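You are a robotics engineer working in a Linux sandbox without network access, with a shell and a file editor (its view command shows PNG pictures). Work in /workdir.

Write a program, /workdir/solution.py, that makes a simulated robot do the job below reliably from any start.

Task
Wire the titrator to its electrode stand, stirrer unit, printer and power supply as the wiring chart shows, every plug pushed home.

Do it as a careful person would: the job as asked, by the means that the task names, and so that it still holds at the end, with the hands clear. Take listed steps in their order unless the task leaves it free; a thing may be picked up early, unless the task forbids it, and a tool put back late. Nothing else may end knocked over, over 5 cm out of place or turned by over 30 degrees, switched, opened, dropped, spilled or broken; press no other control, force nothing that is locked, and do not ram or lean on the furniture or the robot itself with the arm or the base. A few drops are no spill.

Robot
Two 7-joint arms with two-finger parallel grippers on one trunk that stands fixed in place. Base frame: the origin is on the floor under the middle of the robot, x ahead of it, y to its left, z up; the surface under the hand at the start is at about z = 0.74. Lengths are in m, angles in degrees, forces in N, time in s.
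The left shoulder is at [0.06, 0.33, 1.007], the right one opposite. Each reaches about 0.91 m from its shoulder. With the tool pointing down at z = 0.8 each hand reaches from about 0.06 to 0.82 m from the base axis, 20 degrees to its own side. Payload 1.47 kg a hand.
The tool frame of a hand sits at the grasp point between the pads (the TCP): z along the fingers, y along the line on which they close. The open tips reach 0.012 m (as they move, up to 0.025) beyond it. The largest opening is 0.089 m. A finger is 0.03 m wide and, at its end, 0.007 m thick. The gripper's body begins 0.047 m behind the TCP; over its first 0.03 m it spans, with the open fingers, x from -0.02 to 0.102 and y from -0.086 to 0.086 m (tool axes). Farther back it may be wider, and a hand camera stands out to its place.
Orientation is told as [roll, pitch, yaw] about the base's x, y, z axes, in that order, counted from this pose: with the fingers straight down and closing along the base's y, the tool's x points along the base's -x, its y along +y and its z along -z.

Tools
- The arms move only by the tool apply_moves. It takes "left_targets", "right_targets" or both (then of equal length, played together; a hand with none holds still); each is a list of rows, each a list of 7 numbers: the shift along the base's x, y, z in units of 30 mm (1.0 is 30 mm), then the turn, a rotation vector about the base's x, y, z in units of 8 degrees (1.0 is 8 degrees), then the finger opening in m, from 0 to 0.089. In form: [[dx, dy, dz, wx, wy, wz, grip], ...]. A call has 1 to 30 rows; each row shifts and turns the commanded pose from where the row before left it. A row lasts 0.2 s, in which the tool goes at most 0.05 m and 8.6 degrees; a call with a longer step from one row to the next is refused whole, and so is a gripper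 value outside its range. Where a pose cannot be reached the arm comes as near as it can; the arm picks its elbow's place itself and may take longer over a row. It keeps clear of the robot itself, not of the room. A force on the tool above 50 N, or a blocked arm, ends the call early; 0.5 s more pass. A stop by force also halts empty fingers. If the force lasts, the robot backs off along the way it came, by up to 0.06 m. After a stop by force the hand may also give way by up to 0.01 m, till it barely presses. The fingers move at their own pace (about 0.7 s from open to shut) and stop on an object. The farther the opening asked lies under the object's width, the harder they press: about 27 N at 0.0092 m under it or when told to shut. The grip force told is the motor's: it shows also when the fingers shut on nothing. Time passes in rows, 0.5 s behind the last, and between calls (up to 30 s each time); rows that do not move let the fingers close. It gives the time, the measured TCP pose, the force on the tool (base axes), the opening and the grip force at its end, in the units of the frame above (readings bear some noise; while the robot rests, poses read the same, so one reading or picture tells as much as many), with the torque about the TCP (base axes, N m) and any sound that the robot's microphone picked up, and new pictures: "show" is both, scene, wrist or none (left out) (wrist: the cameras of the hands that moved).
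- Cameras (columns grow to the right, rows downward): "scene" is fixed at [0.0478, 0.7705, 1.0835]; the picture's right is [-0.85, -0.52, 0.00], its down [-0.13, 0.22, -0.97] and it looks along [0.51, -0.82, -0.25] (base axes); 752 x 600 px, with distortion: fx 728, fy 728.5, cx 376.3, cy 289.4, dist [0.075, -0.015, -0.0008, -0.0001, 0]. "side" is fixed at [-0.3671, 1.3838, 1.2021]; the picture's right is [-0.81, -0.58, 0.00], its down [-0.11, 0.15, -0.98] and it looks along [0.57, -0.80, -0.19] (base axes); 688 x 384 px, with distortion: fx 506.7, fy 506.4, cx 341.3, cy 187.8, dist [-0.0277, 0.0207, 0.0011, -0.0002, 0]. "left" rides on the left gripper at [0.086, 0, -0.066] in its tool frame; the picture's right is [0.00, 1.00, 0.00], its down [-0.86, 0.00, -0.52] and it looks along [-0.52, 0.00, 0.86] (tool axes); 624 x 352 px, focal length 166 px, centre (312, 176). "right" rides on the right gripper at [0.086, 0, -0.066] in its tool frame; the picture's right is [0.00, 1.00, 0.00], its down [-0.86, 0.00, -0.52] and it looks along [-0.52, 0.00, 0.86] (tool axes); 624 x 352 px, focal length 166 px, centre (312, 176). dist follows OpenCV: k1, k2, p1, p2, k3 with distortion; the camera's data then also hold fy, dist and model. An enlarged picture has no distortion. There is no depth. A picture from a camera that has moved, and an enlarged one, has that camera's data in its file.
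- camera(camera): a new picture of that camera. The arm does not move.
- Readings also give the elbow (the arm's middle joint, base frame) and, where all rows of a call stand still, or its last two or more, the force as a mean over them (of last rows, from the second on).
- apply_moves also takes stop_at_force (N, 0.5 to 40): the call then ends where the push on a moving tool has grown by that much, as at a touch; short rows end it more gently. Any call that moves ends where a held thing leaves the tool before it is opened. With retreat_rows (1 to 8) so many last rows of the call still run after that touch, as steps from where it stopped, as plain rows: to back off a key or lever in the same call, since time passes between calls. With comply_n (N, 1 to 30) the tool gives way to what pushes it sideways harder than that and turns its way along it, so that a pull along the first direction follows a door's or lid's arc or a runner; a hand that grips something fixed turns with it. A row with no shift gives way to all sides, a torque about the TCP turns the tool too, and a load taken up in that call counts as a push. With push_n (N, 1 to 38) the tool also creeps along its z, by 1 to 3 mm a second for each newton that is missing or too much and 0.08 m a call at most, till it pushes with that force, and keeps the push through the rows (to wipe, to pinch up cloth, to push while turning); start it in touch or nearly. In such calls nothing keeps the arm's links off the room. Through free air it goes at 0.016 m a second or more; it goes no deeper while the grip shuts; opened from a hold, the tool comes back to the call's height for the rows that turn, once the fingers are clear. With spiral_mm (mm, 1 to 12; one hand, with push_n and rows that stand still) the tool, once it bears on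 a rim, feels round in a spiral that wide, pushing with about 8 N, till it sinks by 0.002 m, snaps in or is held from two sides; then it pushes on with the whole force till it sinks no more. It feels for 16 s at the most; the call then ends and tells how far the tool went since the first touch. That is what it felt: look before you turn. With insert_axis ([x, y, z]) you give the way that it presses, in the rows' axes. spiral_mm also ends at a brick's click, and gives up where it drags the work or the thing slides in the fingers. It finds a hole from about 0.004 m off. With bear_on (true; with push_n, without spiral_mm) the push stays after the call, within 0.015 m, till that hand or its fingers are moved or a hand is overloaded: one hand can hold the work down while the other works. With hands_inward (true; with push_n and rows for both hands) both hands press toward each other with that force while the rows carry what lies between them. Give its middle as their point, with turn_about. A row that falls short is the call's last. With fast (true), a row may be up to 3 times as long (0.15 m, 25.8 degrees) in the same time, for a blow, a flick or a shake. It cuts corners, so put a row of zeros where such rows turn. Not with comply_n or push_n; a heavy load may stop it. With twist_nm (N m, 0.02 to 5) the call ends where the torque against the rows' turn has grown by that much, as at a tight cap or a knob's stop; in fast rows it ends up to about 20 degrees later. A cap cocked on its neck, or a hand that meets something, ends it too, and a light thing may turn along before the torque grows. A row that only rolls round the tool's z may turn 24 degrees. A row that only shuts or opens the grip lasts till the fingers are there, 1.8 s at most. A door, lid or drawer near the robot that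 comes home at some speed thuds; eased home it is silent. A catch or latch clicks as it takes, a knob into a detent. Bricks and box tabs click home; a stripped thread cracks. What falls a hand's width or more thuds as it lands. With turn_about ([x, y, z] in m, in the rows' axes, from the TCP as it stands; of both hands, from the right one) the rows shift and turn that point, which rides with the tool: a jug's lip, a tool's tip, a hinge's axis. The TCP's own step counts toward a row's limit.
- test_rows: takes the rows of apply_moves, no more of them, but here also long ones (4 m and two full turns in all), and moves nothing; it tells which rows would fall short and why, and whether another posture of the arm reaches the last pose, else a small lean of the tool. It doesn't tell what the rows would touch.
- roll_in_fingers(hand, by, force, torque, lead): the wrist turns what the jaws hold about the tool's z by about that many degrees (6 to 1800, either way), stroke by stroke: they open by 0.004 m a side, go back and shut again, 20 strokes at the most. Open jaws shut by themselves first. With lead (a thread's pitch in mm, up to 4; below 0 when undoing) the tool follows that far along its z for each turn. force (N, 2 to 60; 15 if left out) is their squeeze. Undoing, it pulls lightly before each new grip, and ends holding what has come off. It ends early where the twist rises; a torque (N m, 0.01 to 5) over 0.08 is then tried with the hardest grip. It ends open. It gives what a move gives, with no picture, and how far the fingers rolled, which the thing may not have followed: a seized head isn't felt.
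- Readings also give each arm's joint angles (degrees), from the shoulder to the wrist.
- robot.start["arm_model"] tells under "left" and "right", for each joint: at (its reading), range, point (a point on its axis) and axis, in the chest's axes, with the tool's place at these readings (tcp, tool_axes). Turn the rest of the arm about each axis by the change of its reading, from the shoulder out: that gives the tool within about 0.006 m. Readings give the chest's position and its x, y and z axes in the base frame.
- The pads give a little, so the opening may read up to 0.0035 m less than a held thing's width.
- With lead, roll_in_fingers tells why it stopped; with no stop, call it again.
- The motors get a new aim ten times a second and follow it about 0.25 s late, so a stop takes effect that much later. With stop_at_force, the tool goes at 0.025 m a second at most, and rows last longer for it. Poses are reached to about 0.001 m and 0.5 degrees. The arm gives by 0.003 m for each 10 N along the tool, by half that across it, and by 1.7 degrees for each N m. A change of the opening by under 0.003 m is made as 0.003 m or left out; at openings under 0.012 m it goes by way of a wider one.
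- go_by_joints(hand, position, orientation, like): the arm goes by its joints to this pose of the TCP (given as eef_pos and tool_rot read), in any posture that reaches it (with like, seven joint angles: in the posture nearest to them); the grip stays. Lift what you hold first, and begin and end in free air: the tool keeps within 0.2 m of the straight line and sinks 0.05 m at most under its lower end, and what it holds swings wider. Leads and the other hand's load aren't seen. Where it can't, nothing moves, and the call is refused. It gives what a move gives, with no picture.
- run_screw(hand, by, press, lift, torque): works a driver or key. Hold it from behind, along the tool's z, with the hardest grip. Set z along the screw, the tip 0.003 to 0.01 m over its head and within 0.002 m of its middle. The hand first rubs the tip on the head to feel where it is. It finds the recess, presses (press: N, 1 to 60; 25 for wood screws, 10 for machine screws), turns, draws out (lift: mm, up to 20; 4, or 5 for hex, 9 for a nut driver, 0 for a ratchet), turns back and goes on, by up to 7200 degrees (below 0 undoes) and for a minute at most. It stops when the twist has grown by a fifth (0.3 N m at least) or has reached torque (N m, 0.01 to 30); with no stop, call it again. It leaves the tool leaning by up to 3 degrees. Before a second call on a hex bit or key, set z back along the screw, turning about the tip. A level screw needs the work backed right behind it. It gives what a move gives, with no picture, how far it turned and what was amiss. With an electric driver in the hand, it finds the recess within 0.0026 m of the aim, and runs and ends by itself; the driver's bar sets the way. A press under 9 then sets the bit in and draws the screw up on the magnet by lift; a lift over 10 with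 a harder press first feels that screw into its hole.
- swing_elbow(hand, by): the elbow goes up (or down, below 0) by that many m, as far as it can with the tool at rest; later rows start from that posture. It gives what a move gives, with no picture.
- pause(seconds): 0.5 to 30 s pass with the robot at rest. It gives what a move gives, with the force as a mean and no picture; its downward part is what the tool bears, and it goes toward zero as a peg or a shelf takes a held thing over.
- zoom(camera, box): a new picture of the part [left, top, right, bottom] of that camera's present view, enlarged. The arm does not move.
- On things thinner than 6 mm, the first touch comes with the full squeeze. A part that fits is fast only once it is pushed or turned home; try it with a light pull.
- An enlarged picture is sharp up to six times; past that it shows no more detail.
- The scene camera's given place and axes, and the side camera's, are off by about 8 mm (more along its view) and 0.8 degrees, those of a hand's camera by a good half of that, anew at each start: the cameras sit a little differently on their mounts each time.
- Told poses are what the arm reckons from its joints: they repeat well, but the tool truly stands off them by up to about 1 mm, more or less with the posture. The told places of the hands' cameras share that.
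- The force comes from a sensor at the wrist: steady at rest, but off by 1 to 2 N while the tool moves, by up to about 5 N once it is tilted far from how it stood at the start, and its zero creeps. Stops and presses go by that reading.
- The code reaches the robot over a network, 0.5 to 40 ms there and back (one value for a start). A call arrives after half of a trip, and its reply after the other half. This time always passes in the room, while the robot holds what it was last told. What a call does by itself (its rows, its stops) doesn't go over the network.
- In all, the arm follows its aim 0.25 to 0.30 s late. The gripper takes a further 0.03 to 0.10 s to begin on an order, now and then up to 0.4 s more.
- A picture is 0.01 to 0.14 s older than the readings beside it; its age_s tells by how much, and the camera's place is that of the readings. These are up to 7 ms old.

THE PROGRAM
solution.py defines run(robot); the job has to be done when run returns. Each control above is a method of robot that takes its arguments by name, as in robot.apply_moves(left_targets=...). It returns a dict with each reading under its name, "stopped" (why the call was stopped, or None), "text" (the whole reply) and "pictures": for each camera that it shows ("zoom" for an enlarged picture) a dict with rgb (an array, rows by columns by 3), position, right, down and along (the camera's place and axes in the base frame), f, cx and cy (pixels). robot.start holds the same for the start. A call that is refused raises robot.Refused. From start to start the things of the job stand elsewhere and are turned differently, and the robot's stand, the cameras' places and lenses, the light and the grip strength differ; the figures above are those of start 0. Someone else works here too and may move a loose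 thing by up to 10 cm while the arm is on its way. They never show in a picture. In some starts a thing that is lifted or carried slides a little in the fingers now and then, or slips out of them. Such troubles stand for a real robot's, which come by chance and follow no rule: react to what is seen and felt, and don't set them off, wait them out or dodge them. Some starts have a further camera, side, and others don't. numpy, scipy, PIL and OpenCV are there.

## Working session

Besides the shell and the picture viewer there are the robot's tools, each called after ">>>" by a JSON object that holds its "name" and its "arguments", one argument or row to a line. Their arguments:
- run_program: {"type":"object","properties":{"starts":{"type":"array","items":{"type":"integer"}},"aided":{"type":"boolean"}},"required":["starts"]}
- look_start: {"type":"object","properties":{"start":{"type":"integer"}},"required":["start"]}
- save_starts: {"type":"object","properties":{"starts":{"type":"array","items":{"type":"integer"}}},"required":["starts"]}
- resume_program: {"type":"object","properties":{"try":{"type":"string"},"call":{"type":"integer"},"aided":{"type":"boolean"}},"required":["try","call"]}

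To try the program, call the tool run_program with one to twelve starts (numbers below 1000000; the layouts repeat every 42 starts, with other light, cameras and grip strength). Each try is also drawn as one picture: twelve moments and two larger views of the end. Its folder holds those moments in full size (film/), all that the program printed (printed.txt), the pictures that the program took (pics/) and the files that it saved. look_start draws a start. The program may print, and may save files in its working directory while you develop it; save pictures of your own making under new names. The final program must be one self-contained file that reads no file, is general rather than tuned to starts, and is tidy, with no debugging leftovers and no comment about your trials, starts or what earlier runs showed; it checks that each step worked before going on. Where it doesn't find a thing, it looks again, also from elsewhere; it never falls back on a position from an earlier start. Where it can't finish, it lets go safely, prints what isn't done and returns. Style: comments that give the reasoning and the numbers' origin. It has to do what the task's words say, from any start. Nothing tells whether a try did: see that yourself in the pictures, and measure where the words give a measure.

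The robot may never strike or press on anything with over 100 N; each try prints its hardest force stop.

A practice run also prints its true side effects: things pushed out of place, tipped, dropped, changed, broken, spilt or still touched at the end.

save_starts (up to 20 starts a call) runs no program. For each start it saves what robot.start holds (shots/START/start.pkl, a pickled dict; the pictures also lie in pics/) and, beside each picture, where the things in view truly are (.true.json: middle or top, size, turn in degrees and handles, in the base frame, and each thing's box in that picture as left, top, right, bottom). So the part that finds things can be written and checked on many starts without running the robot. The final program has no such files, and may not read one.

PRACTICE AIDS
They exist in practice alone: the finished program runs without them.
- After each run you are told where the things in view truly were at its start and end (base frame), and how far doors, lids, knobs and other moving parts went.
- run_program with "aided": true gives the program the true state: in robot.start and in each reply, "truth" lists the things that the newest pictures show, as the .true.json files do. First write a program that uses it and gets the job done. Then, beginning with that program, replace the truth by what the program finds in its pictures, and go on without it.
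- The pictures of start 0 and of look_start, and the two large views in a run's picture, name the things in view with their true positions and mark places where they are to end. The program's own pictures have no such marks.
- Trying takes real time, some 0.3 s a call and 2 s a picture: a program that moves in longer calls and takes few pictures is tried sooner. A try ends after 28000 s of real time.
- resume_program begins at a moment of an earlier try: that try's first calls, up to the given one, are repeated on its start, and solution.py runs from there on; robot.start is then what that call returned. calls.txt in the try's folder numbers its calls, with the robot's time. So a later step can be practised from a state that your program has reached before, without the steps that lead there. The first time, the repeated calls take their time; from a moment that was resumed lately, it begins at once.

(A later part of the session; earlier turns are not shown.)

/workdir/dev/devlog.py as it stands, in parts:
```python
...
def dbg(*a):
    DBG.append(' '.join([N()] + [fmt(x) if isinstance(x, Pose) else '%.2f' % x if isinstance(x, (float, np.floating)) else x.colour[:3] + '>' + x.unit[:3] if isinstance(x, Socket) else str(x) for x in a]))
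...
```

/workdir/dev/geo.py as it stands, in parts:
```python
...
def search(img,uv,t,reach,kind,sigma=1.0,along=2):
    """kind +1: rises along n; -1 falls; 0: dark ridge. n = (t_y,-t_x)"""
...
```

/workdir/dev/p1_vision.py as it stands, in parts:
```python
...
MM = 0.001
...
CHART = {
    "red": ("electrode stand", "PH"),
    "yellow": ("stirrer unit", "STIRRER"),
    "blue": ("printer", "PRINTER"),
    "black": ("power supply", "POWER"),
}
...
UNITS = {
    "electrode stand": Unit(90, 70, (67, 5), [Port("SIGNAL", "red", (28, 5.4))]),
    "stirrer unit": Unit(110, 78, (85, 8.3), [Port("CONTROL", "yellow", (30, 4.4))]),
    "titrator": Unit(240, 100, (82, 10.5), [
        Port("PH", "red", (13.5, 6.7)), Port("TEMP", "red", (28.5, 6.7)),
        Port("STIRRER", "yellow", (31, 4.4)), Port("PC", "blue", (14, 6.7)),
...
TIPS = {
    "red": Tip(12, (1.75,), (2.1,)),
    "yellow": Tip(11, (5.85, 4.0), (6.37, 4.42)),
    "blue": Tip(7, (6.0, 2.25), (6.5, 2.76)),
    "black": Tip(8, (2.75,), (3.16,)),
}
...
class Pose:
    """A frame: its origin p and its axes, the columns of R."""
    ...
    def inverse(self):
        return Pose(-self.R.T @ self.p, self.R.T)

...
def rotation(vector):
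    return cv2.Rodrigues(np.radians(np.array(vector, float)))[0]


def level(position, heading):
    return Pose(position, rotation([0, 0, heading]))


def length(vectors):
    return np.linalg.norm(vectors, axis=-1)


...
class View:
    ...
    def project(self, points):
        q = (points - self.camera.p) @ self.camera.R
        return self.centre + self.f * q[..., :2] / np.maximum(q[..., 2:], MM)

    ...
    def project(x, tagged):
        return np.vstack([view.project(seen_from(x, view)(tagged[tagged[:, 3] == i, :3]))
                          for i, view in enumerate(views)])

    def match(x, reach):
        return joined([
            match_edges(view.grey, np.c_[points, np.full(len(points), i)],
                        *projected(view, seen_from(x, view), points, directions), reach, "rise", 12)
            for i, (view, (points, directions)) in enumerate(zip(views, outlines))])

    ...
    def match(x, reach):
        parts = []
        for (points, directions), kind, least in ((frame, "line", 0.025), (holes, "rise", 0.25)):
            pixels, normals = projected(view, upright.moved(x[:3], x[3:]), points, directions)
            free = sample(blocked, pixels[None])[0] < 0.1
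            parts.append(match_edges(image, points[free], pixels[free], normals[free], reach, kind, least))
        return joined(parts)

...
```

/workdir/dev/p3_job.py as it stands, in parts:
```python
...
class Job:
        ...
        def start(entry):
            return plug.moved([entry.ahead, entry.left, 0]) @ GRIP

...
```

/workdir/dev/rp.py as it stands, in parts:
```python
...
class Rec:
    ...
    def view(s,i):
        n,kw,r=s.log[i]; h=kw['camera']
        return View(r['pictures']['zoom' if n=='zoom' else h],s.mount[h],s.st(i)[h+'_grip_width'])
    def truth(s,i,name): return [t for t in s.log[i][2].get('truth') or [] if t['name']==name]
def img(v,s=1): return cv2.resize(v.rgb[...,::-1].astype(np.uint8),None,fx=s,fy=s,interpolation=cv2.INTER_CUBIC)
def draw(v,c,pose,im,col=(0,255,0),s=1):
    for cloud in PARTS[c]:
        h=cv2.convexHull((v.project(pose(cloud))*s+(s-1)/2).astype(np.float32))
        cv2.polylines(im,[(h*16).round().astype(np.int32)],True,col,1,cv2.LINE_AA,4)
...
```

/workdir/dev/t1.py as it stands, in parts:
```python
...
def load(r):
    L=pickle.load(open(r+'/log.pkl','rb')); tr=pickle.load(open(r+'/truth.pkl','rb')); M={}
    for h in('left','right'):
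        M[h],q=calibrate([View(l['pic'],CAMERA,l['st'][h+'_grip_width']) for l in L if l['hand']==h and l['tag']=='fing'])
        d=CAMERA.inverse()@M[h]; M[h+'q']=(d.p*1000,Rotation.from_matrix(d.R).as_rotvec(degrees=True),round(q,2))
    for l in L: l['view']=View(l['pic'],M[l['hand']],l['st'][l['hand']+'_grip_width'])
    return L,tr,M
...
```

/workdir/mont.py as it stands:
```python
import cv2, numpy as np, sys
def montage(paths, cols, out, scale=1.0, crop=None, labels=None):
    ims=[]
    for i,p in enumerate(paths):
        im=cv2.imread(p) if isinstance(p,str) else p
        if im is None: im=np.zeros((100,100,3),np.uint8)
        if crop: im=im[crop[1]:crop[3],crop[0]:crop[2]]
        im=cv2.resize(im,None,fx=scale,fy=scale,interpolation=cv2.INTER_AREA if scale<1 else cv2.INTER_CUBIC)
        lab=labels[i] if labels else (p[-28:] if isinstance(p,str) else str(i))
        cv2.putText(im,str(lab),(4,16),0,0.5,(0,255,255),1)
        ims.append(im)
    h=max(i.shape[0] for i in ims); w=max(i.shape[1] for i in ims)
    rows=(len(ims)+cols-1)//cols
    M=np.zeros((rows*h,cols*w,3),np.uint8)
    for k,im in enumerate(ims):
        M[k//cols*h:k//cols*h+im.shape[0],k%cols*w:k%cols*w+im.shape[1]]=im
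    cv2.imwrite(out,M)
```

View /workdir/v/m1.png

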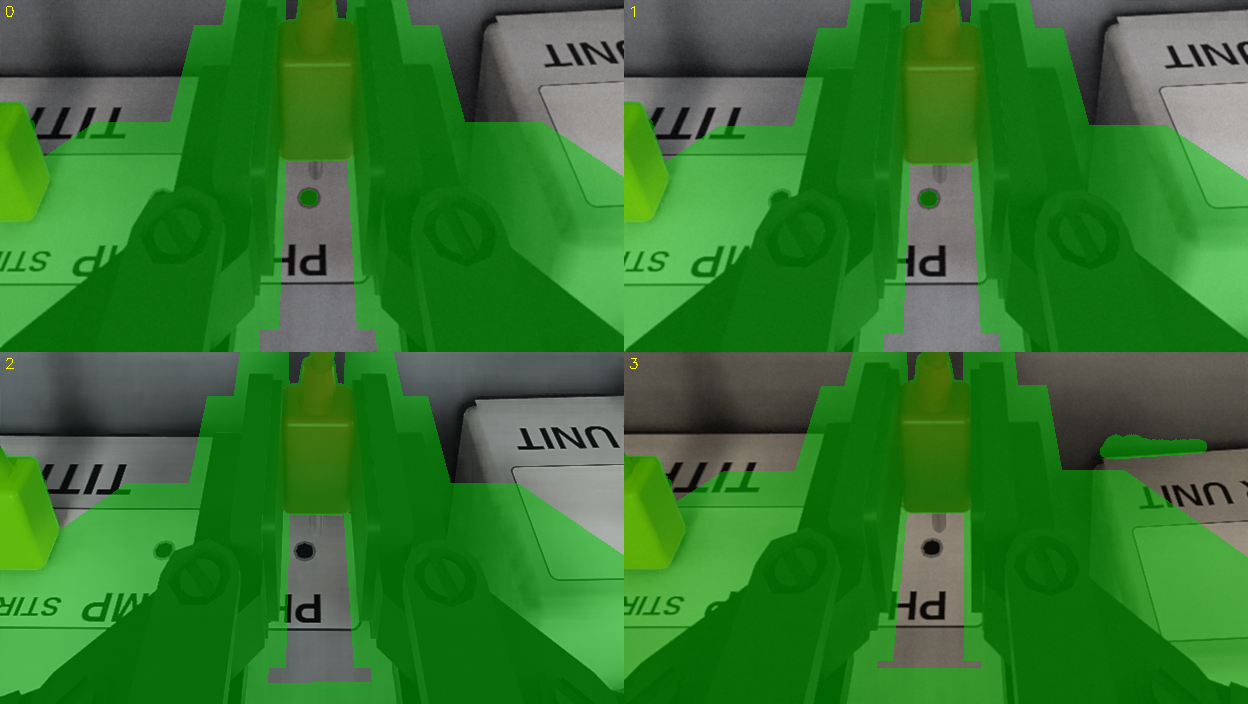

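```bash
cd /workdir && awk -F'[][]' '$2>=20 && $2<=250' runs/015_start7/dbg.txt | grep -v "plugs\|wound False" | cut -c1-110 | head -120; rm -f v/m1.png; python3 dev/rp.py 015_start7 "range(28,135)" 1
```

```text
[21] survey sti 0.87 [560.0 151.9 786.0|0.0 0.0 0.0] tit 0.86 [550.2 -46.0 786.0|0.0 0.0 -6.0] pri 0.84 [569.0
[25] plan 1.19 red>ele red>tit bla>tit blu>tit bla>pow blu>pri yel>tit yel>sti
[25] CONNECT red>ele [444.6 2.0 746.5|0.0 0.0 0.0] failures 0 wound 0
[31] above 0.92 [-0.4 -0.3 0.0|0.0 0.0 1.6] 1.00
[31] entry [0. 0. 30.] 0 direct 0 solid 0
[34] hover [-1.1 -0.3 0.0|0.0 0.0 0.2] 0.97
[36] down [1.0 0.5 -0.1|0.4 -0.0 -0.4] False
[37] width 15.90 [7.9 -0.0 -20.6|0.0 0.0 0.0]
[40] hold 15.90 [7.8 -0.0 -20.3|-0.2 -0.7 0.3] 0.98
[42] face electrode stand 0.77 fit [-3.8 -1.6 2.5|-0.0 0.1 -0.5] 1.00
[45] hold 15.90 [10.5 -0.3 -20.1|-0.2 11.7 0.8] 0.64
[45] lineup face [-0.2 1.2 -3.1|0.0 -0.1 -0.0] 1.00
[49] touch [3. -0.39 -1.] [-0.59 -0.24 0.1]
[50] push [3. -0.03 -1.54] [-9.48 1.02 2.7] 
[51] push [3.03 0. -1.98] [-13.33 0.08 3.5] 
[52] push [3.35 0.08 -1.78] [-15.74 0.13 2.4] 
[53] push [5.88 0.47 -1.14] [-15.46 0.45 2.1] 
[54] push [12.89 0.32 0.38] [-8.02 0.01 -0.1] 
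[55] push [17.96 0.37 1.23] [-8.77 0.86 1.4] 
[56] push [20.81 0.28 0.98] [-8.5 -0.22 0.9] 
[57] push [25.11 0.27 1.78] [-9.41 -0.18 0.6] 
[58] push [28.46 0.24 1.64] [-8.91 -0.05 1.] 
[59] push [33.17 0.26 1.64] [-9.71 -0.1 1.7] 
[60] push [37.6 0.01 2.44] [-8.58 0.98 0.4] 
[61] push [38.05 -0.13 1.79] [-16.46 0.49 4.5] 
[62] push [39.2 -2.5 1.56] [-17.79 -2.3 2.2] 
[63] push [40.46 -5.21 0.85] [-19.96 -4.53 1.8] 
[64] push [41.24 -6.29 0.96] [-22.51 -5.49 0.9] 
[65] push [41.78 -6.39 0.05] [-25.3 -2.46 1.5] 
[66] push [42.51 -6.5 -0.34] [-28.03 -2.02 1.3] 
[67] push [43.55 -6.34 -1.61] [-30.07 -1.45 -1.] 
[68] push [44.97 -6.6 -2.74] [-30.7 -0.89 -2.9] 
[69] push [47.48 -6.38 -4.12] [-29.2 -0.89 -3.1] 
[70] push [50.91 -6.38 -3.55] [-25.9 -0.79 -4.] 
[71] push [54.77 -6.66 -3.47] [-23.34 -1.74 -3.6] 
[72] push [57.62 -6.28 -3.25] [-25.92 -0.49 -1.] 
[73] push [57.74 -6.4 -4.16] [-30.41 -0.77 0.8] 
[74] push [57.85 -6.41 -4.88] [-33.73 -0.47 0.9] 
[75] push [57.62 -6.53 -6.47] [-37. 0.43 0.5] 
[76] push [57.55 -6.4 -8.] [-37.06 1.53 0.4] 
[77] push [57.51 -6.74 -9.54] [-36.61 0.65 -0.1] 
[78] push [57.46 -6.84 -11.08] [-36.99 1.93 -0.1] 
[79] push [57.5 -6.84 -11.41] [-39.28 1.79 3.3] 
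[80] push [57.58 -6.78 -4.79] [-19.81 -2.12 -6.7] 
[80] pushed False 39.28 slid 57.58
[84] face electrode stand 0.75 fit [-20.6 -5.7 2.6|-0.0 0.1 2.9] 1.00
[87] hold 15.90 [8.9 -0.4 -21.2|-0.2 12.1 0.7] 0.53
[87] lineup face [0.1 1.1 -2.2|0.0 -0.1 -0.0] 0.65
[89] touch [11.68 0.34 0.26] [0. -0.3 0.5]
[90] push [16.64 0.75 0.41] [0.1 -0.2 0.3] 
[91] push [18.15 0.97 -0.71] [-5.11 0.44 1.6] 
[92] push [18.41 0.97 -0.67] [-9.2 -0.21 2.3] 
[93] push [18.51 0.8 -0.87] [-12.71 0.45 2.4] 
[94] push [19.36 -0.71 -1.51] [-13.59 -0.56 1.3] 
[95] push [19.46 -0.69 -1.71] [-23.59 -0.58 5.9] 
[96] push [19.46 -0.69 -1.82] [-26.3 -0.01 4.2] 
[97] push [19.53 -0.65 -1.88] [-29.41 0.66 4.2] 
[98] push [19.57 -0.74 -1.81] [-33. 0.01 4.4] 
[99] push [19.67 -0.58 -1.81] [-36.21 0.28 4.3] 
[100] push [19.7 -0.57 -1.85] [-38.82 1.45 5.] 
[101] push [19.76 -0.11 5.12] [-8.69 -0.5 -4.7] 
[101] pushed False 38.82 slid 19.76
[105] face electrode stand 0.76 fit [-19.4 -2.0 2.2|-0.0 0.0 0.5] 1.00
[108] hold 15.90 [8.0 0.1 -20.8|-0.1 11.0 0.8] 0.56
[108] lineup face [0.3 1.3 -1.9|0.0 -0.0 -0.0] 0.65
[112] touch [11.7 -0.43 -0.63] [0. -0.3 0.2]
[113] push [16.07 -0.2 -0.19] [0.1 -0.1 0.] 
[114] push [17.7 0.3 -1.24] [-6.1 0.78 1.8] 
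[115] push [17.77 0.02 -1.4] [-8.3 1.27 2.] 
[116] push [17.9 0.27 -1.63] [-11.9 0.56 2.2] 
[117] push [18. 0.46 -1.83] [-15.5 -0.46 2.8] 
[118] push [18. 0.01 -2.13] [-18.4 -0.67 3.] 
[119] push [18.07 -0.09 -2.21] [-23.5 -0.78 5.8] 
[120] push [17.97 -0.12 -2.41] [-25.6 0.01 4.1] 
[121] push [18.1 -0.08 -2.34] [-28.6 -0.2 4.] 
[122] push [18.1 -0.08 -2.44] [-34.6 -0.32 5.5] 
[123] push [18.2 0.06 -2.34] [-37.4 0.07 6.] 
[124] push [18.23 0.03 -2.27] [-37.5 0.07 4.3] 
[125] push [18.2 -0.09 -2.34] [-38.8 -0.84 5.9] 
[126] push [18.49 -0.19 2.18] [-12. -0.44 -6.7] 
[126] pushed False 38.80 slid 18.49
[128] lay down [358.3 196.1 765.4|0.1 -11.0 -0.8]
[133] TROUBLE the red plug does not go home
[137] plan 1.30 red>ele red>tit bla>tit yel>tit yel>sti blu>tit bla>pow blu>pri
[137] CONNECT red>ele [380.8 200.9 746.5|0.0 0.0 20.0] failures 1 wound 0
[143] above 0.84 [-1.4 0.4 0.0|0.0 0.0 -4.4] 0.98
[143] entry [0. 0. 30.] 0 direct 0 solid 0
[146] hover [1.7 1.2 0.0|0.0 0.0 -0.5] 0.78
[148] down [-0.3 0.7 -0.8|0.0 0.0 0.2] False
[149] width 15.90 [9.3 -0.0 -19.7|0.0 0.0 0.0]
[152] hold 15.90 [4.6 0.0 -16.7|-0.0 -6.3 -0.2] 0.93
[154] face electrode stand 0.74 fit [-18.9 -1.3 2.2|0.0 0.0 -0.2] 1.00
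[157] hold 15.90 [4.6 -0.0 -16.8|-0.0 -6.3 -0.2] 0.79
[157] lineup face [0.2 1.1 -3.0|-0.0 -0.1 0.0] 1.00
[160] touch [-0.38 0.12 -0.53] [-0.7 0.2 -0.4]
[161] push [1.72 0.01 -1.23] [-3.81 0.77 0.] 
[162] push [2.52 -0.19 -1.13] [-7.4 0.05 1.9] 
[163] push [4.91 -0.12 -0.97] [-6.3 0.16 0.] 
[164] push [5.32 -0.06 -0.73] [-15.51 1.29 6.3] 
[165] push [5.3 -0.11 -0.83] [-17.51 0.68 4.1] 
[166] push [5.42 -0.14 -0.73] [-21.2 0.15 4.2] 
[167] push [5.89 -0.56 -0.98] [-25. -0.68 4.5] 
[168] push [6.05 -0.63 -0.97] [-28.3 -0.1 4.5] 
[169] push [6.33 -0.58 -0.98] [-30.9 0.48 4.4] 
[170] push [6.42 -0.61 -1.03] [-32.31 0.67 3.5] 
[171] push [6.82 -0.58 -0.93] [-35. 0.55 3.1] 
[172] push [8.09 -0.65 -1.28] [-35.5 0.45 2.8] 
[173] push [9.54 -0.66 -1.12] [-34.4 -0.14 1.9] 
[174] push [10.15 -0.53 -1.27] [-35.21 0.75 3.8] 
[175] push [11.78 -0.59 -1.52] [-35.3 0.15 3.6] 
[176] push [12.08 -0.65 -1.52] [-35.2 -0.35 2.8] 
[177] push [12.84 -0.56 -1.42] [-36.3 0.04 4.] 
[178] push [12.84 -0.61 -1.42] [-37.7 -0.67 5.6] 
[179] push [12.84 -0.61 -1.42] [-38.7 -0.37 6.9] 
[180] push [13.99 -0.37 5.31] [-18.01 0.97 -8.2] 
[180] pushed False 38.70 slid 13.99
[183] lay down [407.4 310.6 763.7|0.0 6.3 0.2]
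[188] TROUBLE the plug or its cord caught on something
[192] plan 1.23 yel>tit yel>sti red>ele red>tit bla>tit blu>tit bla>pow blu>pri
[192] CONNECT yel>tit [473.4 217.7 746.5|0.0 0.0 20.0] failures 0 wound 0
```

View /workdir/v/m1.png

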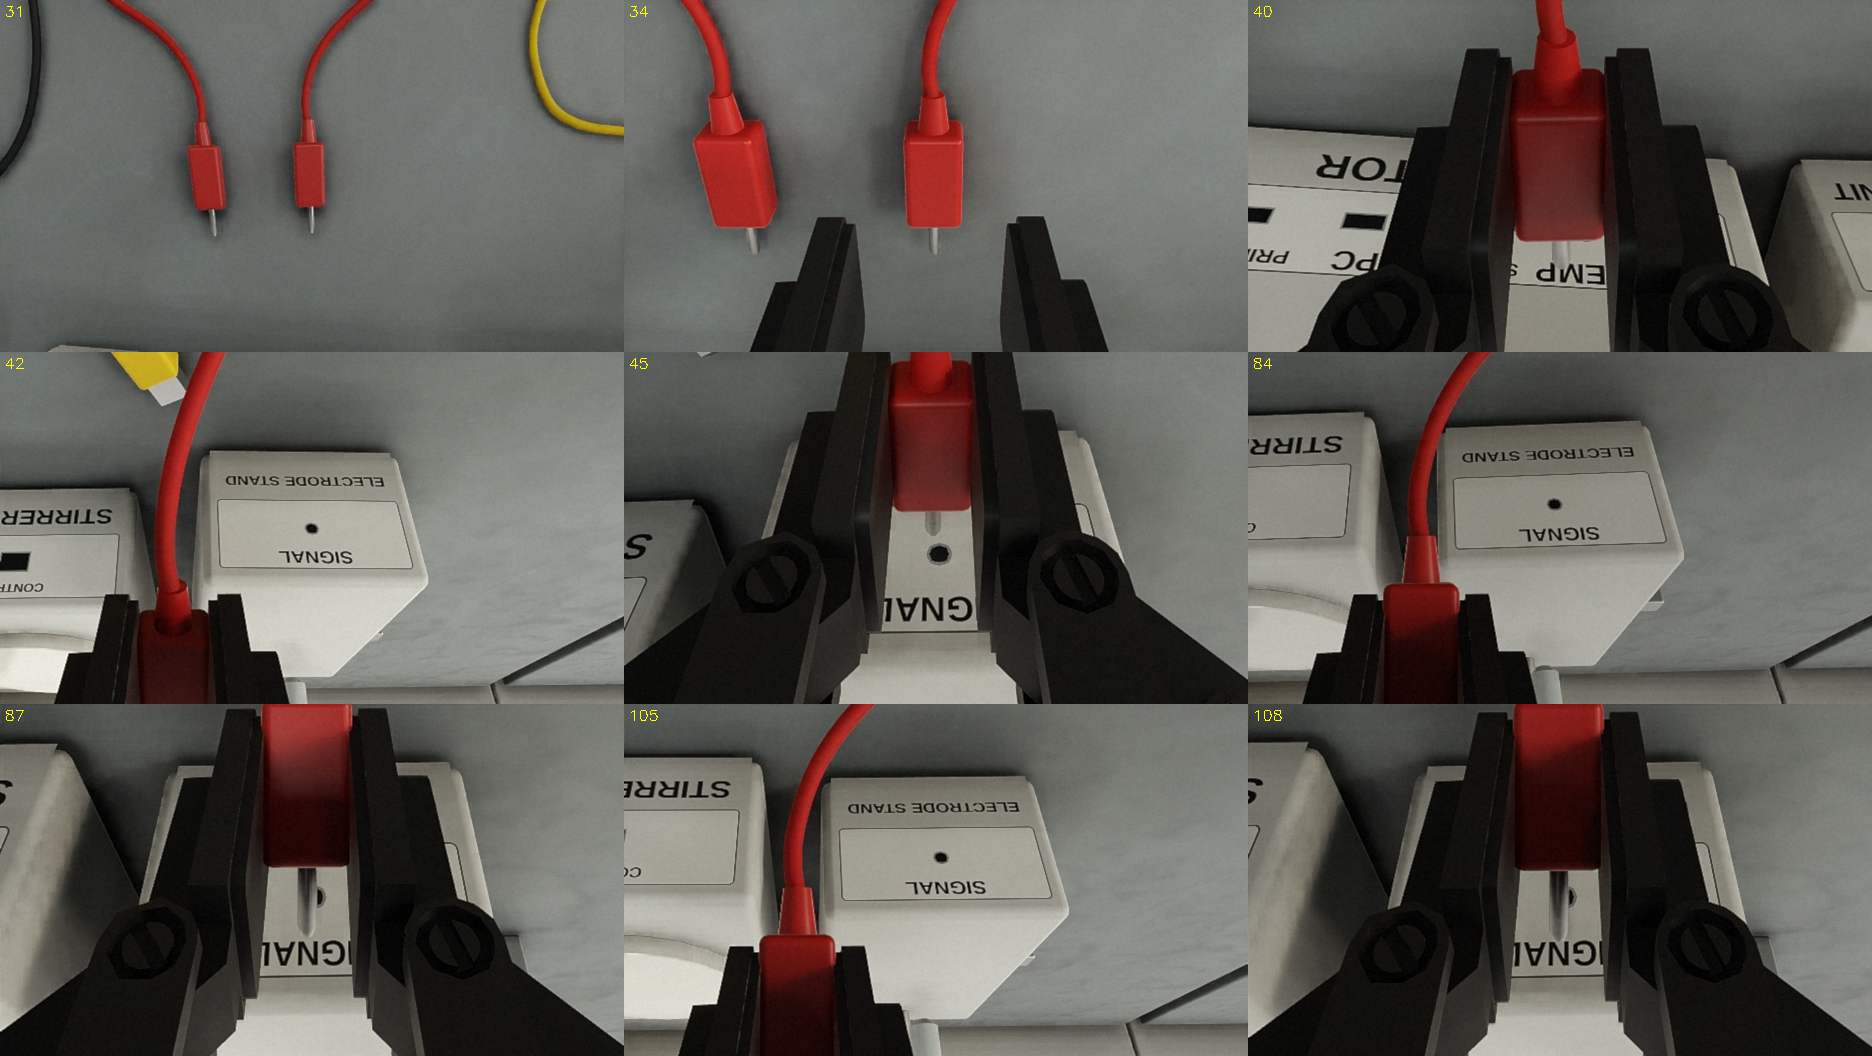

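```bash
cd /workdir && cat dev/t20.py; python3 - <<'E'
import pickle
log=pickle.load(open('runs/015_start7/calls.pkl','rb'))
print([t for t in log[45][2]['truth'] if 'red plug' in t['name']])
print([ (i,n,'truth' in r) for i,(n,kw,r) in enumerate(log[36:50],36)])
print(log[41][2]['text'][:1500])
E
```

```text
"""hold fits against truth"""
import sys,re; sys.path.insert(0,'dev')
from rp import *
for run in sorted(sum((glob.glob('runs/%s_start*'%p) for p in sys.argv[1].split(',')),[])):
    R=Rec(run); c=None
    for l in open(run+'/dbg.txt'):
        m=re.search(r'CONNECT.*?(\w\w\w)>',l)
        if m: c={k[:3]:k for k in CHART}[m.group(1)]
        m=re.match(r'\[(\d+)\] (?:lineup hold|hold [\d.]+) \[(.*?)\|(.*?)\] ([\d.]+)',l)
        if not m: continue
        i=int(m.group(1)); p=np.array(m.group(2).split(),float); r=np.array(m.group(3).split(),float)
        v=R.view(i); T=R.truth(i,c+' plug')
        if not T: continue
        t=min(T,key=lambda t:length(np.array(t['centre'])-v.hand.p))
        q=v.hand.inverse()(np.array(t['centre']))*1e3+[(12-TIPS[c].length)/2,0,0]
        d=p-q
        if abs(d[0])>2 or abs(d[2])>1.6 or abs(r[1])>3 or len(sys.argv)>2: print(run[5:],i,c,'fit',p,r[1],m.group(4),'truth',q.round(1),'tilt',t['tilt'],'hand pitch %.1f'%np.degrees(np.arcsin(-v.hand.R[2,0])))
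[{'name': 'red plug', 'centre': [0.491, 0.285, 0.789], 'size': [0.016, 0.013, 0.054], 'yaw': -94.0, 'tilt': 90, 'foot_top_z': [0.783, 0.796]}, {'name': 'red plug', 'centre': [0.443, -0.026, 0.746], 'size': [0.016, 0.013, 0.054], 'yaw': -171.0, 'tilt': 90, 'foot_top_z': [0.74, 0.753]}]
[(36, 'apply_moves', True), (37, 'apply_moves', True), (38, 'test_rows', True), (39, 'apply_moves', True), (40, 'zoom', True), (41, 'apply_moves', True), (42, 'zoom', True), (43, 'apply_moves', True), (44, 'apply_moves', True), (45, 'zoom', True), (46, 'apply_moves', True), (47, 'apply_moves', True), (48, 'apply_moves', True), (49, 'apply_moves', True)]
time: 110.7
left_eef_pos: [0.455, 0.2328, 0.8768]
left_tool_rot: [-0.3, -29.7, -2.5]
left_force: [-0.2, 0.3, -0.1]
left_ft_torque: [-0.06, -0.02, -0.01]
left_grip_width: 0.0159
left_gripper_force: 27.8
left_joint angles: [40.8, -16.9, -34.0, 158.0, -60.4, 12.1, -120.1]
left_elbow: [0.0461, 0.3811, 1.3]
right_eef_pos: [0.3296, -0.5008, 1.0802]
right_tool_rot: [-0.4, 0.3, -45.0]
right_force: [-0.1, -0.3, 0.1]
right_ft_torque: [0.04, -0.04, -0.01]
right_grip_width: 0.0303
right_gripper_force: 0.1
right_joint angles: [31.2, -46.6, -40.5, 124.6, -28.3, 94.1, -136.2]
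right_elbow: [-0.0809, -0.455, 1.2371]
left joints allow a turn about the tool's z of: [60.0, -360.0]
chest position: [0.0001, 0.0, 1.0068]
chest axes: [[1.0, 0.0, 0.0], [0.0, 1.0, 0.0], [0.0, 0.0, 1.0]]
```

```bash
cd /workdir && python3 dev/t20.py 015 2>&1 | cut -c1-150 | head -70
```

```text
015_start1 178 yellow fit [ 14.5   0.3 -18.8] 1.3 0.54 truth [  5.6   0.6 -21.2] tilt 90 hand pitch 0.4
015_start12 587 blue fit [ 11.7   0.2 -21.8] -4.5 0.83 truth [ 10.5  -0.5 -19.6] tilt 94 hand pitch -0.1
015_start12 592 blue fit [ 11.4   0.2 -21.5] -5.3 0.87 truth [  9.6   0.  -19.7] tilt 89 hand pitch 4.4
015_start16 191 yellow fit [  7.6   0.1 -22.1] 0.5 0.54 truth [  6.6   0.6 -23.9] tilt 89 hand pitch 0.7
015_start16 448 red fit [  5.6   0.2 -23.3] 4.6 0.61 truth [  1.8   0.5 -15.5] tilt 67 hand pitch 0.1
015_start16 453 red fit [  9.2   0.2 -24.5] 15.1 0.88 truth [  2.2  -0.9 -16.2] tilt 71 hand pitch -4.7
015_start3 45 black fit [  8.6  -0.1 -23.2] 0.4 1.00 truth [  6.5   0.9 -21.6] tilt 89 hand pitch -0.5
015_start3 257 red fit [  6.4   0.3 -23.9] 3.2 0.98 truth [  2.8  -0.5 -21.6] tilt 84 hand pitch -0.2
015_start3 262 red fit [  6.    0.3 -23.5] 3.3 0.92 truth [  2.8   0.6 -22.2] tilt 87 hand pitch -3.0
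015_start4 462 red fit [  8.8   0.1 -21.1] 1.8 1.00 truth [  6.5   0.4 -21.1] tilt 87 hand pitch 0.1
015_start4 507 red fit [  9.2   0.1 -21.3] 1.9 1.00 truth [  7.2   1.3 -20.9] tilt 86 hand pitch 0.1
015_start4 512 red fit [  9.2   0.1 -21.3] 2.3 1.00 truth [  6.7   1.4 -20.8] tilt 88 hand pitch -2.0
015_start4 519 red fit [  9.1   0.1 -21.2] 2.4 1.00 truth [  6.7   0.8 -20.4] tilt 88 hand pitch -2.4
015_start4 526 red fit [  8.9   0.1 -21. ] 2.6 1.00 truth [  6.4   0.8 -20.9] tilt 88 hand pitch -2.6
015_start4 552 red fit [  8.6  -0.  -20.8] 1.7 0.86 truth [  6.5   0.9 -20.4] tilt 87 hand pitch -0.4
015_start4 597 red fit [  9.6   0.1 -20.6] 2.4 1.00 truth [  6.5   0.5 -20. ] tilt 85 hand pitch 0.4
015_start4 602 red fit [  9.4   0.1 -20.4] 2.6 1.00 truth [  7.    0.3 -19.7] tilt 88 hand pitch -2.5
015_start4 642 red fit [  9.    0.1 -21.4] 2.2 1.00 truth [  6.3   0.5 -20.9] tilt 86 hand pitch 0.2
015_start4 687 red fit [  8.1   0.1 -21.6] 1.1 1.00 truth [  6.    0.9 -21.4] tilt 87 hand pitch 0.0
015_start4 732 red fit [  8.4   0.1 -21. ] 2.7 1.00 truth [  6.    1.3 -20.3] tilt 85 hand pitch -0.2
015_start4 737 red fit [  8.3   0.1 -20.9] 2.8 1.00 truth [  6.    1.2 -20.5] tilt 88 hand pitch -2.6
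015_start4 777 red fit [ 10.4   0.1 -20.4] 3.1 1.00 truth [  7.6   0.2 -19.5] tilt 85 hand pitch -0.5
015_start4 782 red fit [ 10.3   0.1 -20.2] 3.3 1.00 truth [  7.5   0.5 -19.5] tilt 88 hand pitch -3.2
015_start4 789 red fit [ 10.3   0.1 -20.3] 3.5 1.00 truth [  7.4   1.2 -19.8] tilt 88 hand pitch -3.4
015_start4 796 red fit [ 10.2   0.1 -20.3] 3.2 1.00 truth [  7.1   1.2 -19. ] tilt 88 hand pitch -3.2
015_start4 867 red fit [  9.3   0.1 -21.9] 1.8 1.00 truth [  6.9   1.3 -21.6] tilt 86 hand pitch 0.2
015_start4 872 red fit [  9.1   0.1 -21.7] 1.9 1.00 truth [  7.1   1.  -21.3] tilt 88 hand pitch -2.0
015_start4 879 red fit [  8.9   0.1 -21.5] 2.2 1.00 truth [  6.4   1.2 -21.5] tilt 88 hand pitch -2.0
015_start4 912 red fit [  7.6   0.  -21.8] 1.8 0.88 truth [  4.9   0.7 -21. ] tilt 87 hand pitch -0.4
015_start4 957 red fit [  9.9   0.1 -20.9] 2.4 1.00 truth [  7.4   0.4 -19.6] tilt 85 hand pitch 0.2
015_start4 1002 red fit [ 10.5   0.1 -20.5] 2.8 1.00 truth [  7.8   0.9 -19.7] tilt 85 hand pitch -0.3
015_start4 1007 red fit [ 10.4   0.1 -20.4] 2.9 1.00 truth [  8.    0.4 -19.2] tilt 88 hand pitch -2.9
015_start4 1014 red fit [ 10.3   0.1 -20.4] 2.9 1.00 truth [  8.2   1.2 -19.2] tilt 88 hand pitch -2.4
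015_start4 1047 red fit [  9.3   0.1 -19.9] 1.6 1.00 truth [  7.1   1.1 -19.1] tilt 87 hand pitch -0.1
015_start4 1052 red fit [  9.2   0.1 -19.8] 1.6 1.00 truth [  7.2   1.  -19.1] tilt 89 hand pitch -1.8
015_start4 1092 red fit [  9.7   0.1 -21.7] 2.4 1.00 truth [  6.9   0.9 -20.2] tilt 85 hand pitch 0.4
015_start4 1097 red fit [  9.4   0.1 -21.4] 2.5 1.00 truth [  7.    0.9 -20.7] tilt 88 hand pitch -2.6
015_start4 1104 red fit [  9.3   0.1 -21.3] 2.7 1.00 truth [  6.6   0.3 -20.3] tilt 88 hand pitch -2.5
015_start4 1111 red fit [  9.1   0.1 -21.1] 2.7 1.00 truth [  7.1   0.9 -20. ] tilt 88 hand pitch -3.0
015_start4 1137 red fit [  9.    0.1 -22. ] 2.9 1.00 truth [  6.2   0.6 -21.6] tilt 85 hand pitch 0.1
015_start4 1156 red fit [  8.6   0.1 -21.6] 3.1 1.00 truth [  6.5   1.3 -21.6] tilt 88 hand pitch -2.8
015_start4 1182 red fit [  8.9   0.1 -20.7] 2.2 0.79 truth [  6.9   0.2 -20.4] tilt 87 hand pitch 0.1
015_start4 1187 red fit [  8.6   0.1 -20.4] 1.9 1.00 truth [  6.6   1.1 -20.5] tilt 89 hand pitch -2.3
015_start4 1227 red fit [  9.1   0.1 -21.3] 2.7 1.00 truth [  6.7   1.4 -20. ] tilt 85 hand pitch 0.3
015_start4 1232 red fit [  9.    0.1 -21.2] 2.9 1.00 truth [  6.5   1.2 -20. ] tilt 88 hand pitch -2.8
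015_start4 1239 red fit [  8.9   0.1 -21.1] 3.0 1.00 truth [  6.6   0.6 -20.9] tilt 88 hand pitch -2.9
015_start4 1246 red fit [  8.9   0.1 -21. ] 3.1 1.00 truth [  7.    0.6 -20.1] tilt 88 hand pitch -3.1
015_start6 189 red fit [  7.5   0.1 -20.7] -0.1 1.00 truth [  5.7  -0.1 -19. ] tilt 90 hand pitch 0.2
015_start6 515 red fit [  8.5   0.1 -22. ] 2.1 1.00 truth [  7.   -0.1 -20. ] tilt 90 hand pitch -1.7
015_start6 522 red fit [  8.4   0.1 -21.9] 2.1 1.00 truth [  6.7   0.5 -20.2] tilt 90 hand pitch -2.2
015_start7 45 red fit [ 10.5  -0.3 -20.1] 11.7 0.64 truth [  7.2  -0.8 -21. ] tilt 90 hand pitch 0.6
015_start7 87 red fit [  8.9  -0.4 -21.2] 12.1 0.53 truth [ -2.2  -0.9 -17.1] tilt 135 hand pitch -11.8
015_start7 108 red fit [  8.    0.1 -20.8] 11.0 0.56 truth [ -3.2  -0.8 -17.4] tilt 136 hand pitch -11.9
015_start7 152 red fit [  4.6   0.  -16.7] -6.3 0.93 truth [  4.9  -0.4 -18.5] tilt 101 hand pitch 0.3
015_start7 157 red fit [  4.6  -0.  -16.8] -6.3 0.79 truth [  5.7  -1.  -19.5] tilt 96 hand pitch 6.0
015_start7 213 yellow fit [ 12.3  -0.1 -20.8] 15.9 0.93 truth [  8.1  -0.8 -22.8] tilt 94 hand pitch 0.4
015_start7 247 yellow fit [ 11.1  -0.4 -21.2] 16.0 0.67 truth [ -1.2  -0.7 -18.4] tilt 143 hand pitch -16.0
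015_start7 274 yellow fit [ 10.6  -0.5 -20.8] 15.7 0.62 truth [ -1.6  -0.1 -18.3] tilt 143 hand pitch -15.9
015_start7 322 red fit [ 13.2  -0.1 -19.3] 20.4 0.95 truth [  8.3  -0.3 -20.8] tilt 90 hand pitch 0.2
015_start7 352 red fit [ 11.2  -0.6 -18.7] 23.1 0.67 truth [ -0.   -0.  -16.9] tilt 142 hand pitch -20.4
015_start7 378 red fit [ 10.9  -0.5 -18.2] 23.9 0.64 truth [ -0.1  -0.5 -17. ] tilt 145 hand pitch -22.8
015_start7 444 yellow fit [  4.6   0.1 -15.6] -8.4 1.00 truth [  5.1  -0.9 -16.9] tilt 102 hand pitch -0.1
015_start7 449 yellow fit [  4.6   0.  -15.8] -9.6 0.80 truth [  4.3  -0.9 -17.2] tilt 94 hand pitch 8.2
015_start7 470 yellow fit [  4.2   0.2 -16.2] -9.2 0.61 truth [  5.4  -0.6 -17.9] tilt 88 hand pitch 9.5
015_start7 492 yellow fit [  4.1   0.1 -16.4] -9.2 0.73 truth [  6.   -0.6 -18.2] tilt 85 hand pitch 9.2
015_start7 537 red fit [  4.5   0.1 -16. ] -8.4 1.00 truth [  4.2  -0.  -17.4] tilt 102 hand pitch 0.3
015_start7 578 black fit [  6.2   0.1 -19.1] -3.3 0.84 truth [  7.   -0.5 -20.6] tilt 95 hand pitch 1.6
015_start7 866 red fit [  7.   -0.1 -19.7] -0.6 0.85 truth [  3.6  -0.2 -18.4] tilt 85 hand pitch 0.2
015_start7 946 red fit [ 10.9   0.  -23.4] 1.1 0.76 truth [  8.7  -0.1 -22.5] tilt 87 hand pitch -0.0
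015_start7 994 red fit [  9.7   0.1 -21.8] 3.2 0.92 truth [  47.2   73.4 -136.9] tilt 90 hand pitch -0.4
```

```bash
cd /workdir && grep -h calibrated runs/015_start*/dbg.txt | cut -c1-70 | paste - - ; grep -l x runs/015_start*/dbg.txt | tr '\n' ' ' | sed 's/runs.015_start//g; s/.dbg.txt//g'; echo; python3 - <<'E'
import pickle,glob,numpy as np
np.set_printoptions(precision=3,suppress=True,linewidth=220)
log=pickle.load(open('runs/015_start7/calls.pkl','rb'))
for i in range(39,50): print(i,log[i][0],[t['centre'] for t in log[i][2]['truth'] if 'red plug' in t['name']])
for s in range(0,46):
    st=pickle.load(open(f'shots/{s}/start.pkl','rb')); P=st['pictures']
    print(s,np.array(P['scene']['position']),np.array(P['scene']['along']),round(P['scene']['f']),P['scene']['rgb'].shape[:2],'side' in P)
E
```

```text
[8] left calibrated 0.91 [4.8 5.6 15.2|-0.2 0.2 -0.4]	[18] right calibrated 0.93 [4.7 -1.5 16.4|0.2 -0.1 -0.5]
[8] left calibrated 0.92 [-5.9 2.9 -3.0|-0.2 0.2 0.0]	[18] right calibrated 0.86 [-4.5 2.0 8.0|-0.3 -0.1 0.3]
[8] left calibrated 0.95 [0.2 5.0 5.0|0.0 0.2 0.4]	[18] right calibrated 0.94 [-0.9 2.7 1.7|-0.1 0.1 0.2]
[8] left calibrated 0.83 [2.5 7.0 13.6|0.2 -0.2 0.4]	[18] right calibrated 0.80 [0.3 7.2 2.2|-0.5 -0.4 0.2]
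[8] left calibrated 0.86 [-1.5 -0.9 8.6|0.6 0.1 0.4]	[18] right calibrated 0.87 [2.1 -1.2 -1.3|-0.1 0.2 0.5]
[8] left calibrated 0.84 [2.2 4.5 9.4|0.1 -0.1 0.1]	[18] right calibrated 0.82 [-1.4 3.3 1.7|-0.2 -0.4 0.3]
[8] left calibrated 0.91 [-5.5 3.9 4.0|-0.2 0.2 0.1]	[18] right calibrated 0.92 [2.6 2.3 -2.5|0.1 -0.3 0.1]
[8] left calibrated 0.88 [-0.8 0.6 4.7|0.2 -0.0 0.1]	[18] right calibrated 0.79 [3.7 0.7 -1.7|-0.0 0.2 -0.2]
[8] left calibrated 0.84 [-2.7 -2.4 -6.4|0.1 0.0 -0.0]	[23] right calibrated 0.90 [0.4 -1.5 -6.7|0.7 -0.4 -0.1]
[8] left calibrated 0.86 [1.9 7.3 10.6|0.2 0.5 0.1]	[18] right calibrated 0.83 [-0.2 4.8 -0.0|0.0 -0.2 -0.1]
[8] left calibrated 0.92 [-3.4 8.2 3.1|-0.0 -0.3 0.3]	[18] right calibrated 0.86 [-0.2 4.5 1.1|0.2 -0.1 0.5]
[8] left calibrated 0.86 [6.1 0.1 -4.3|0.0 -0.0 0.1]	[18] right calibrated 0.87 [4.1 -0.5 10.4|0.3 0.1 -0.3]

39 apply_moves [[0.441, 0.002, 0.856], [0.443, -0.055, 0.746]]
40 zoom [[0.441, 0.002, 0.856], [0.443, -0.055, 0.746]]
41 apply_moves [[0.471, 0.232, 0.863], [0.447, -0.044, 0.746]]
42 zoom [[0.471, 0.232, 0.863], [0.447, -0.044, 0.746]]
43 apply_moves [[0.481, 0.286, 0.809], [0.443, -0.026, 0.746]]
44 apply_moves [[0.491, 0.285, 0.789], [0.443, -0.026, 0.746]]
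45 zoom [[0.491, 0.285, 0.789], [0.443, -0.026, 0.746]]
46 apply_moves [[0.498, 0.287, 0.784], [0.443, -0.026, 0.746]]
47 apply_moves [[0.499, 0.286, 0.785], [0.443, -0.026, 0.746]]
48 apply_moves [[0.498, 0.287, 0.784], [0.443, -0.026, 0.746]]
49 apply_moves [[0.506, 0.286, 0.784], [0.443, -0.026, 0.746]]
0 [0.048 0.77  1.083] [ 0.507 -0.824 -0.253] 728 (600, 752) True
1 [-0.011 -0.62   1.269] [ 0.637  0.657 -0.403] 815 (600, 752) True
2 [0.021 0.668 1.287] [ 0.47  -0.761 -0.447] 768 (600, 752) True
3 [ 0.108 -0.586  1.369] [ 0.37   0.74  -0.562] 685 (600, 752) True
4 [0.2   0.904 1.264] [ 0.234 -0.845 -0.48 ] 756 (600, 752) True
5 [0.226 0.755 1.212] [ 0.27  -0.877 -0.397] 700 (600, 752) True
6 [ 0.019 -0.904  1.098] [ 0.456  0.856 -0.244] 782 (600, 752) True
7 [ 0.323 -0.759  1.478] [ 0.143  0.717 -0.683] 640 (600, 752) True
8 [0.103 0.726 1.288] [ 0.392 -0.786 -0.477] 816 (600, 752) True
9 [ 0.218 -0.662  1.313] [ 0.23   0.832 -0.505] 704 (600, 752) True
10 [-0.073  0.765  1.249] [ 0.553 -0.713 -0.43 ] 816 (600, 752) True
11 [0.051 0.67  1.238] [ 0.547 -0.748 -0.376] 816 (600, 752) True
12 [-0.053  0.66   1.09 ] [ 0.691 -0.681 -0.242] 784 (600, 752) True
13 [0.242 0.779 1.289] [ 0.179 -0.862 -0.474] 697 (600, 752) True
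14 [ 0.362 -0.736  1.438] [ 0.203  0.764 -0.612] 707 (600, 752) True
15 [0.188 0.827 1.141] [ 0.284 -0.903 -0.323] 698 (600, 752) True
16 [0.038 0.724 1.493] [ 0.42  -0.577 -0.701] 816 (600, 752) True
17 [ 0.007 -0.769  1.07 ] [ 0.534  0.817 -0.216] 811 (600, 752) True
18 [ 0.371 -0.635  1.536] [ 0.068  0.656 -0.752] 661 (600, 752) True
19 [ 0.196 -0.534  1.509] [ 0.306  0.636 -0.708] 688 (600, 752) True
20 [0.321 0.575 1.542] [ 0.249 -0.631 -0.735] 712 (600, 752) True
21 [0.095 0.664 1.194] [ 0.404 -0.851 -0.336] 772 (600, 752) True
22 [0.147 0.699 1.366] [ 0.247 -0.796 -0.553] 799 (600, 752) True
23 [-0.047  0.909  1.532] [ 0.474 -0.689 -0.548] 816 (600, 752) True
24 [0.345 0.731 1.42 ] [ 0.198 -0.775 -0.6  ] 748 (600, 752) True
25 [ 0.152 -0.686  1.52 ] [ 0.376  0.604 -0.703] 679 (600, 752) True
26 [0.165 0.939 1.116] [ 0.256 -0.925 -0.28 ] 745 (600, 752) True
27 [0.344 0.677 1.521] [ 0.207 -0.694 -0.69 ] 730 (600, 752) True
28 [ 0.042 -0.82   1.179] [ 0.484  0.819 -0.309] 816 (600, 752) True
29 [0.005 0.69  1.23 ] [ 0.483 -0.768 -0.421] 666 (600, 752) True
30 [ 0.259 -0.885  1.219] [ 0.18   0.906 -0.383] 744 (600, 752) True
31 [ 0.174 -0.722  1.37 ] [ 0.257  0.795 -0.549] 708 (600, 752) True
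32 [ 0.15  -0.671  1.462] [ 0.325  0.645 -0.692] 816 (600, 752) True
33 [ 0.118 -0.79   1.149] [ 0.39   0.874 -0.291] 772 (600, 752) True
34 [-0.023  0.699  1.11 ] [ 0.59  -0.771 -0.241] 816 (600, 752) True
35 [0.271 0.793 1.239] [ 0.278 -0.877 -0.392] 787 (600, 752) True
36 [ 0.613 -0.547  1.596] [-0.203  0.553 -0.808] 615 (600, 752) True
37 [0.15  0.817 1.249] [ 0.372 -0.834 -0.407] 724 (600, 752) True
38 [0.23  0.901 1.079] [ 0.268 -0.943 -0.197] 753 (600, 752) True
39 [0.158 0.816 1.147] [ 0.29  -0.911 -0.295] 790 (600, 752) True
40 [ 0.308 -0.692  1.379] [ 0.262  0.77  -0.582] 666 (600, 752) True
41 [0.107 0.837 1.132] [ 0.392 -0.873 -0.291] 759 (600, 752) True
42 [0.2   0.848 1.11 ] [ 0.372 -0.881 -0.29 ] 706 (600, 752) True
43 [-0.07   0.727  1.175] [ 0.69  -0.643 -0.333] 816 (600, 752) True
44 [-0.109 -0.819  1.071] [ 0.625  0.744 -0.236] 816 (600, 752) True
45 [0.189 0.972 1.185] [ 0.274 -0.886 -0.373] 684 (600, 752) True
```

```bash
cd /workdir && cat > dev/t23.py <<'E'
"""true slides in the fingers and moves by the other person"""
import sys,re; sys.path.insert(0,'dev')
from rp import *
for run in sorted(sum((glob.glob('runs/%s_start*'%p) for p in sys.argv[1].split(',')),[])):
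    log=pickle.load(open(run+'/calls.pkl','rb')); last={}; out=[]; units={}
    for i,(n,kw,r) in enumerate(log):
        if not isinstance(r,dict) or 'left_eef_pos' not in r: continue
        for t in r.get('truth') or []:
            if t['name'] in UNITS:
                c=np.array(t['centre'][:2])
                if t['name'] in units and length(c-units[t['name']])>0.012: out.append('%d %s moved %s'%(i,t['name'],(c-units[t['name']])*1e3))
                units[t['name']]=c
        for h in('left','right'):
            if not(0.011<r[h+'_grip_width']<0.022 and r[h+'_gripper_force']>10):
                if h in last and r[h+'_gripper_force']>10: out.append('%d %s LOST %s'%(i,h,(r['stopped'] or '')[:80]))
                last.pop(h,None); continue
            H=Pose(r[h+'_eef_pos'],Rotation.from_euler('xyz',r[h+'_tool_rot'],degrees=True).as_matrix())
            T=[t for t in r.get('truth') or [] if 'plug' in t['name']]
            if not T: continue
            t=min(T,key=lambda t:length(H.inverse()(np.array(t['centre']))-[0.008,0,-0.02]))
            q=H.inverse()(np.array(t['centre']))*1e3
            if length(q)>40: continue
            now=np.array([q[0],q[2],t['tilt']-90+np.degrees(np.arcsin(-H.R[2,0]))])
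            f=length(np.array(r[h+'_force']))
            if h in last and f<4 and last[h][1]<4 and (length((now-last[h][0])[:2])>2.8 or abs(now[2]-last[h][0][2])>4): out.append('%d %s %s -> %s'%(i,t['name'],last[h][0].round(),now.round()))
            last[h]=(now,f)
    print(run[5:],'; '.join(out))
E
python3 dev/t23.py 011,015 | cut -c1-900
```

```text
011_start0 
011_start13 35 black plug [  5. -20.  -0.] -> [  5. -24.  12.]
011_start16 
011_start19 
011_start22 213 black plug [  6. -23.   0.] -> [  5. -24.   4.]
011_start3 71 yellow plug [  4. -24.   3.] -> [  5. -25.   8.]
011_start5 
011_start9 313 right LOST stopped in row 8 (right hand): the held thing left the tool; the commanded pose 
015_start1 
015_start11 151 blue plug [  6. -20.   0.] -> [  6. -21.   5.]
015_start12 
015_start16 
015_start19 
015_start2 
015_start3 
015_start4 
015_start6 
015_start7 151 red plug [  6. -17.   7.] -> [  5. -18.  11.]; 183 electrode stand moved [-10. -20.]; 186 electrode stand moved [-40.  -2.]; 211 yellow plug [  6. -21.  -0.] -> [  7. -22.   5.]; 511 titrator moved [-20.  10.]
015_start8 
015_start9 
```

```bash
cd /workdir && cat > dev/holds.py <<'E'
"""collects in-hand pictures with truth -> dev/holds.pkl"""
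import sys,re; sys.path.insert(0,'dev')
from rp import *
out=[]
for run in sorted(sum((glob.glob('runs/%s_start*'%p) for p in sys.argv[1].split(',')),[])):
    R=Rec(run); c=None; prior=None; k=0; seen=Counter()
    for l in open(run+'/dbg.txt'):
        m=re.search(r'CONNECT.*?(\w\w\w)>(\w\w\w)',l)
        if m: c={k[:3]:k for k in CHART}[m.group(1)]; u=m.group(2); seen[c,u]+=1
        m=re.match(r'\[(\d+)\] width [\d.]+ \[(.*?)\|',l)
        if m: prior=np.array(m.group(2).split(),float); k=0
        m=re.match(r'\[(\d+)\] (?:lineup hold|hold [\d.]+) \[(.*?)\|(.*?)\] ([\d.]+)',l)
        if not m or (run.endswith('015_start4') and seen[c,u]>5): continue
        i=int(m.group(1)); p=np.array(m.group(2).split(),float); r=np.array(m.group(3).split(),float)
        v=R.view(i); T=R.truth(i,c+' plug'); k+=1
        if not T or prior is None: continue
        t=min(T,key=lambda t:length(np.array(t['centre'])-v.hand.p))
        pitch=90-t['tilt']; H=level([0,0,0],v.hand.heading)@Pose(R=rotation([0,pitch,0]))
        true=v.hand.inverse()@Pose(np.array(t['centre'])+H([(12-TIPS[c].length)/2*MM*0+(10-TIPS[c].length+2)/2*MM,0,0]),H.R)
        if length(true.p)>0.04: continue
        out.append(dict(tag='%s:%d'%(run[6:].replace('start',''),i),colour=c,view=v,true=true,prior=prior*MM,fit=Pose(p*MM,rotation(r)),q=float(m.group(4)),k=k))
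for o in out: o['view'].rgb=o['view'].rgb.astype(np.uint8); o['view'].grey=None
pickle.dump(out,open('dev/holds.pkl','wb')); print(len(out))
E
python3 dev/holds.py 011,013,014,015; cat > dev/hl.py <<'E'
import sys,re; sys.path.insert(0,'dev')
from rp import *
D=pickle.load(open('dev/holds.pkl','rb'))
for o in D: v=o['view']; v.rgb=v.rgb.astype(np.float32); v.grey=cv2.cvtColor(v.rgb,cv2.COLOR_RGB2GRAY)
def pit(p): return np.degrees(np.arctan2(-p.R[2,0],p.R[0,0]))
def crop(o,poses=(),s=2,gain=1):
    v=o['view']; im=np.clip(img(v,s)*float(gain),0,255).astype(np.uint8)
    for p,col in poses: draw(v,o['colour'],v.hand@p,im,col,s)
    c=(v.project(v.hand([0.008,0,-0.0205]))*s).astype(int); w,h=int(v.f*.11*s),int(v.f*.23*s)
    im=cv2.copyMakeBorder(im,h,h,w,w,cv2.BORDER_CONSTANT)[c[1]:c[1]+2*h,c[0]:c[0]+2*w]
    return cv2.resize(im,(220,460),interpolation=cv2.INTER_AREA)
E
rm -f v/m1.png; PYTHONPATH=dev python3 - <<'E'
from hl import *
T={o['tag']:o for o in D}
tags=['15_7:40','15_7:45','15_7:213','15_7:322','15_1:178','15_7:152','15_16:453','15_7:444']
montage([crop(T[t]) for t in tags]+[crop(T[t],[(T[t]['fit'],(0,255,0))]) for t in tags],8,'v/m1.png',1,labels=tags*2)
E
```

```text
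266Traceback (most recent call last):
  File "<stdin>", line 1, in <module>
  File "/workdir/dev/hl.py", line 2, in <module>
    from rp import *
  File "/workdir/dev/rp.py", line 3, in <module>
    import p1_vision as V
  File "/workdir/dev/p1_vision.py", line 6, in <module>
    import cv2
ModuleNotFoundError: No module named 'cv2'
```

View /workdir/v/m1.png

```text
The path /workdir/v/m1.png does not exist. Please provide a valid path.
```

```bash
cd /workdir && rm -f v/m1.png; python3 - <<'E'
import sys; sys.path.insert(0,'dev')
from hl import *
T={o['tag']:o for o in D}
tags=['15_7:40','15_7:45','15_7:213','15_7:322','15_1:178','15_7:152','15_16:453','15_7:444']
montage([crop(T[t]) for t in tags]+[crop(T[t],[(T[t]['fit'],(0,255,0))]) for t in tags],8,'v/m1.png',1,labels=tags*2)
E
```

```text
(no output)
```

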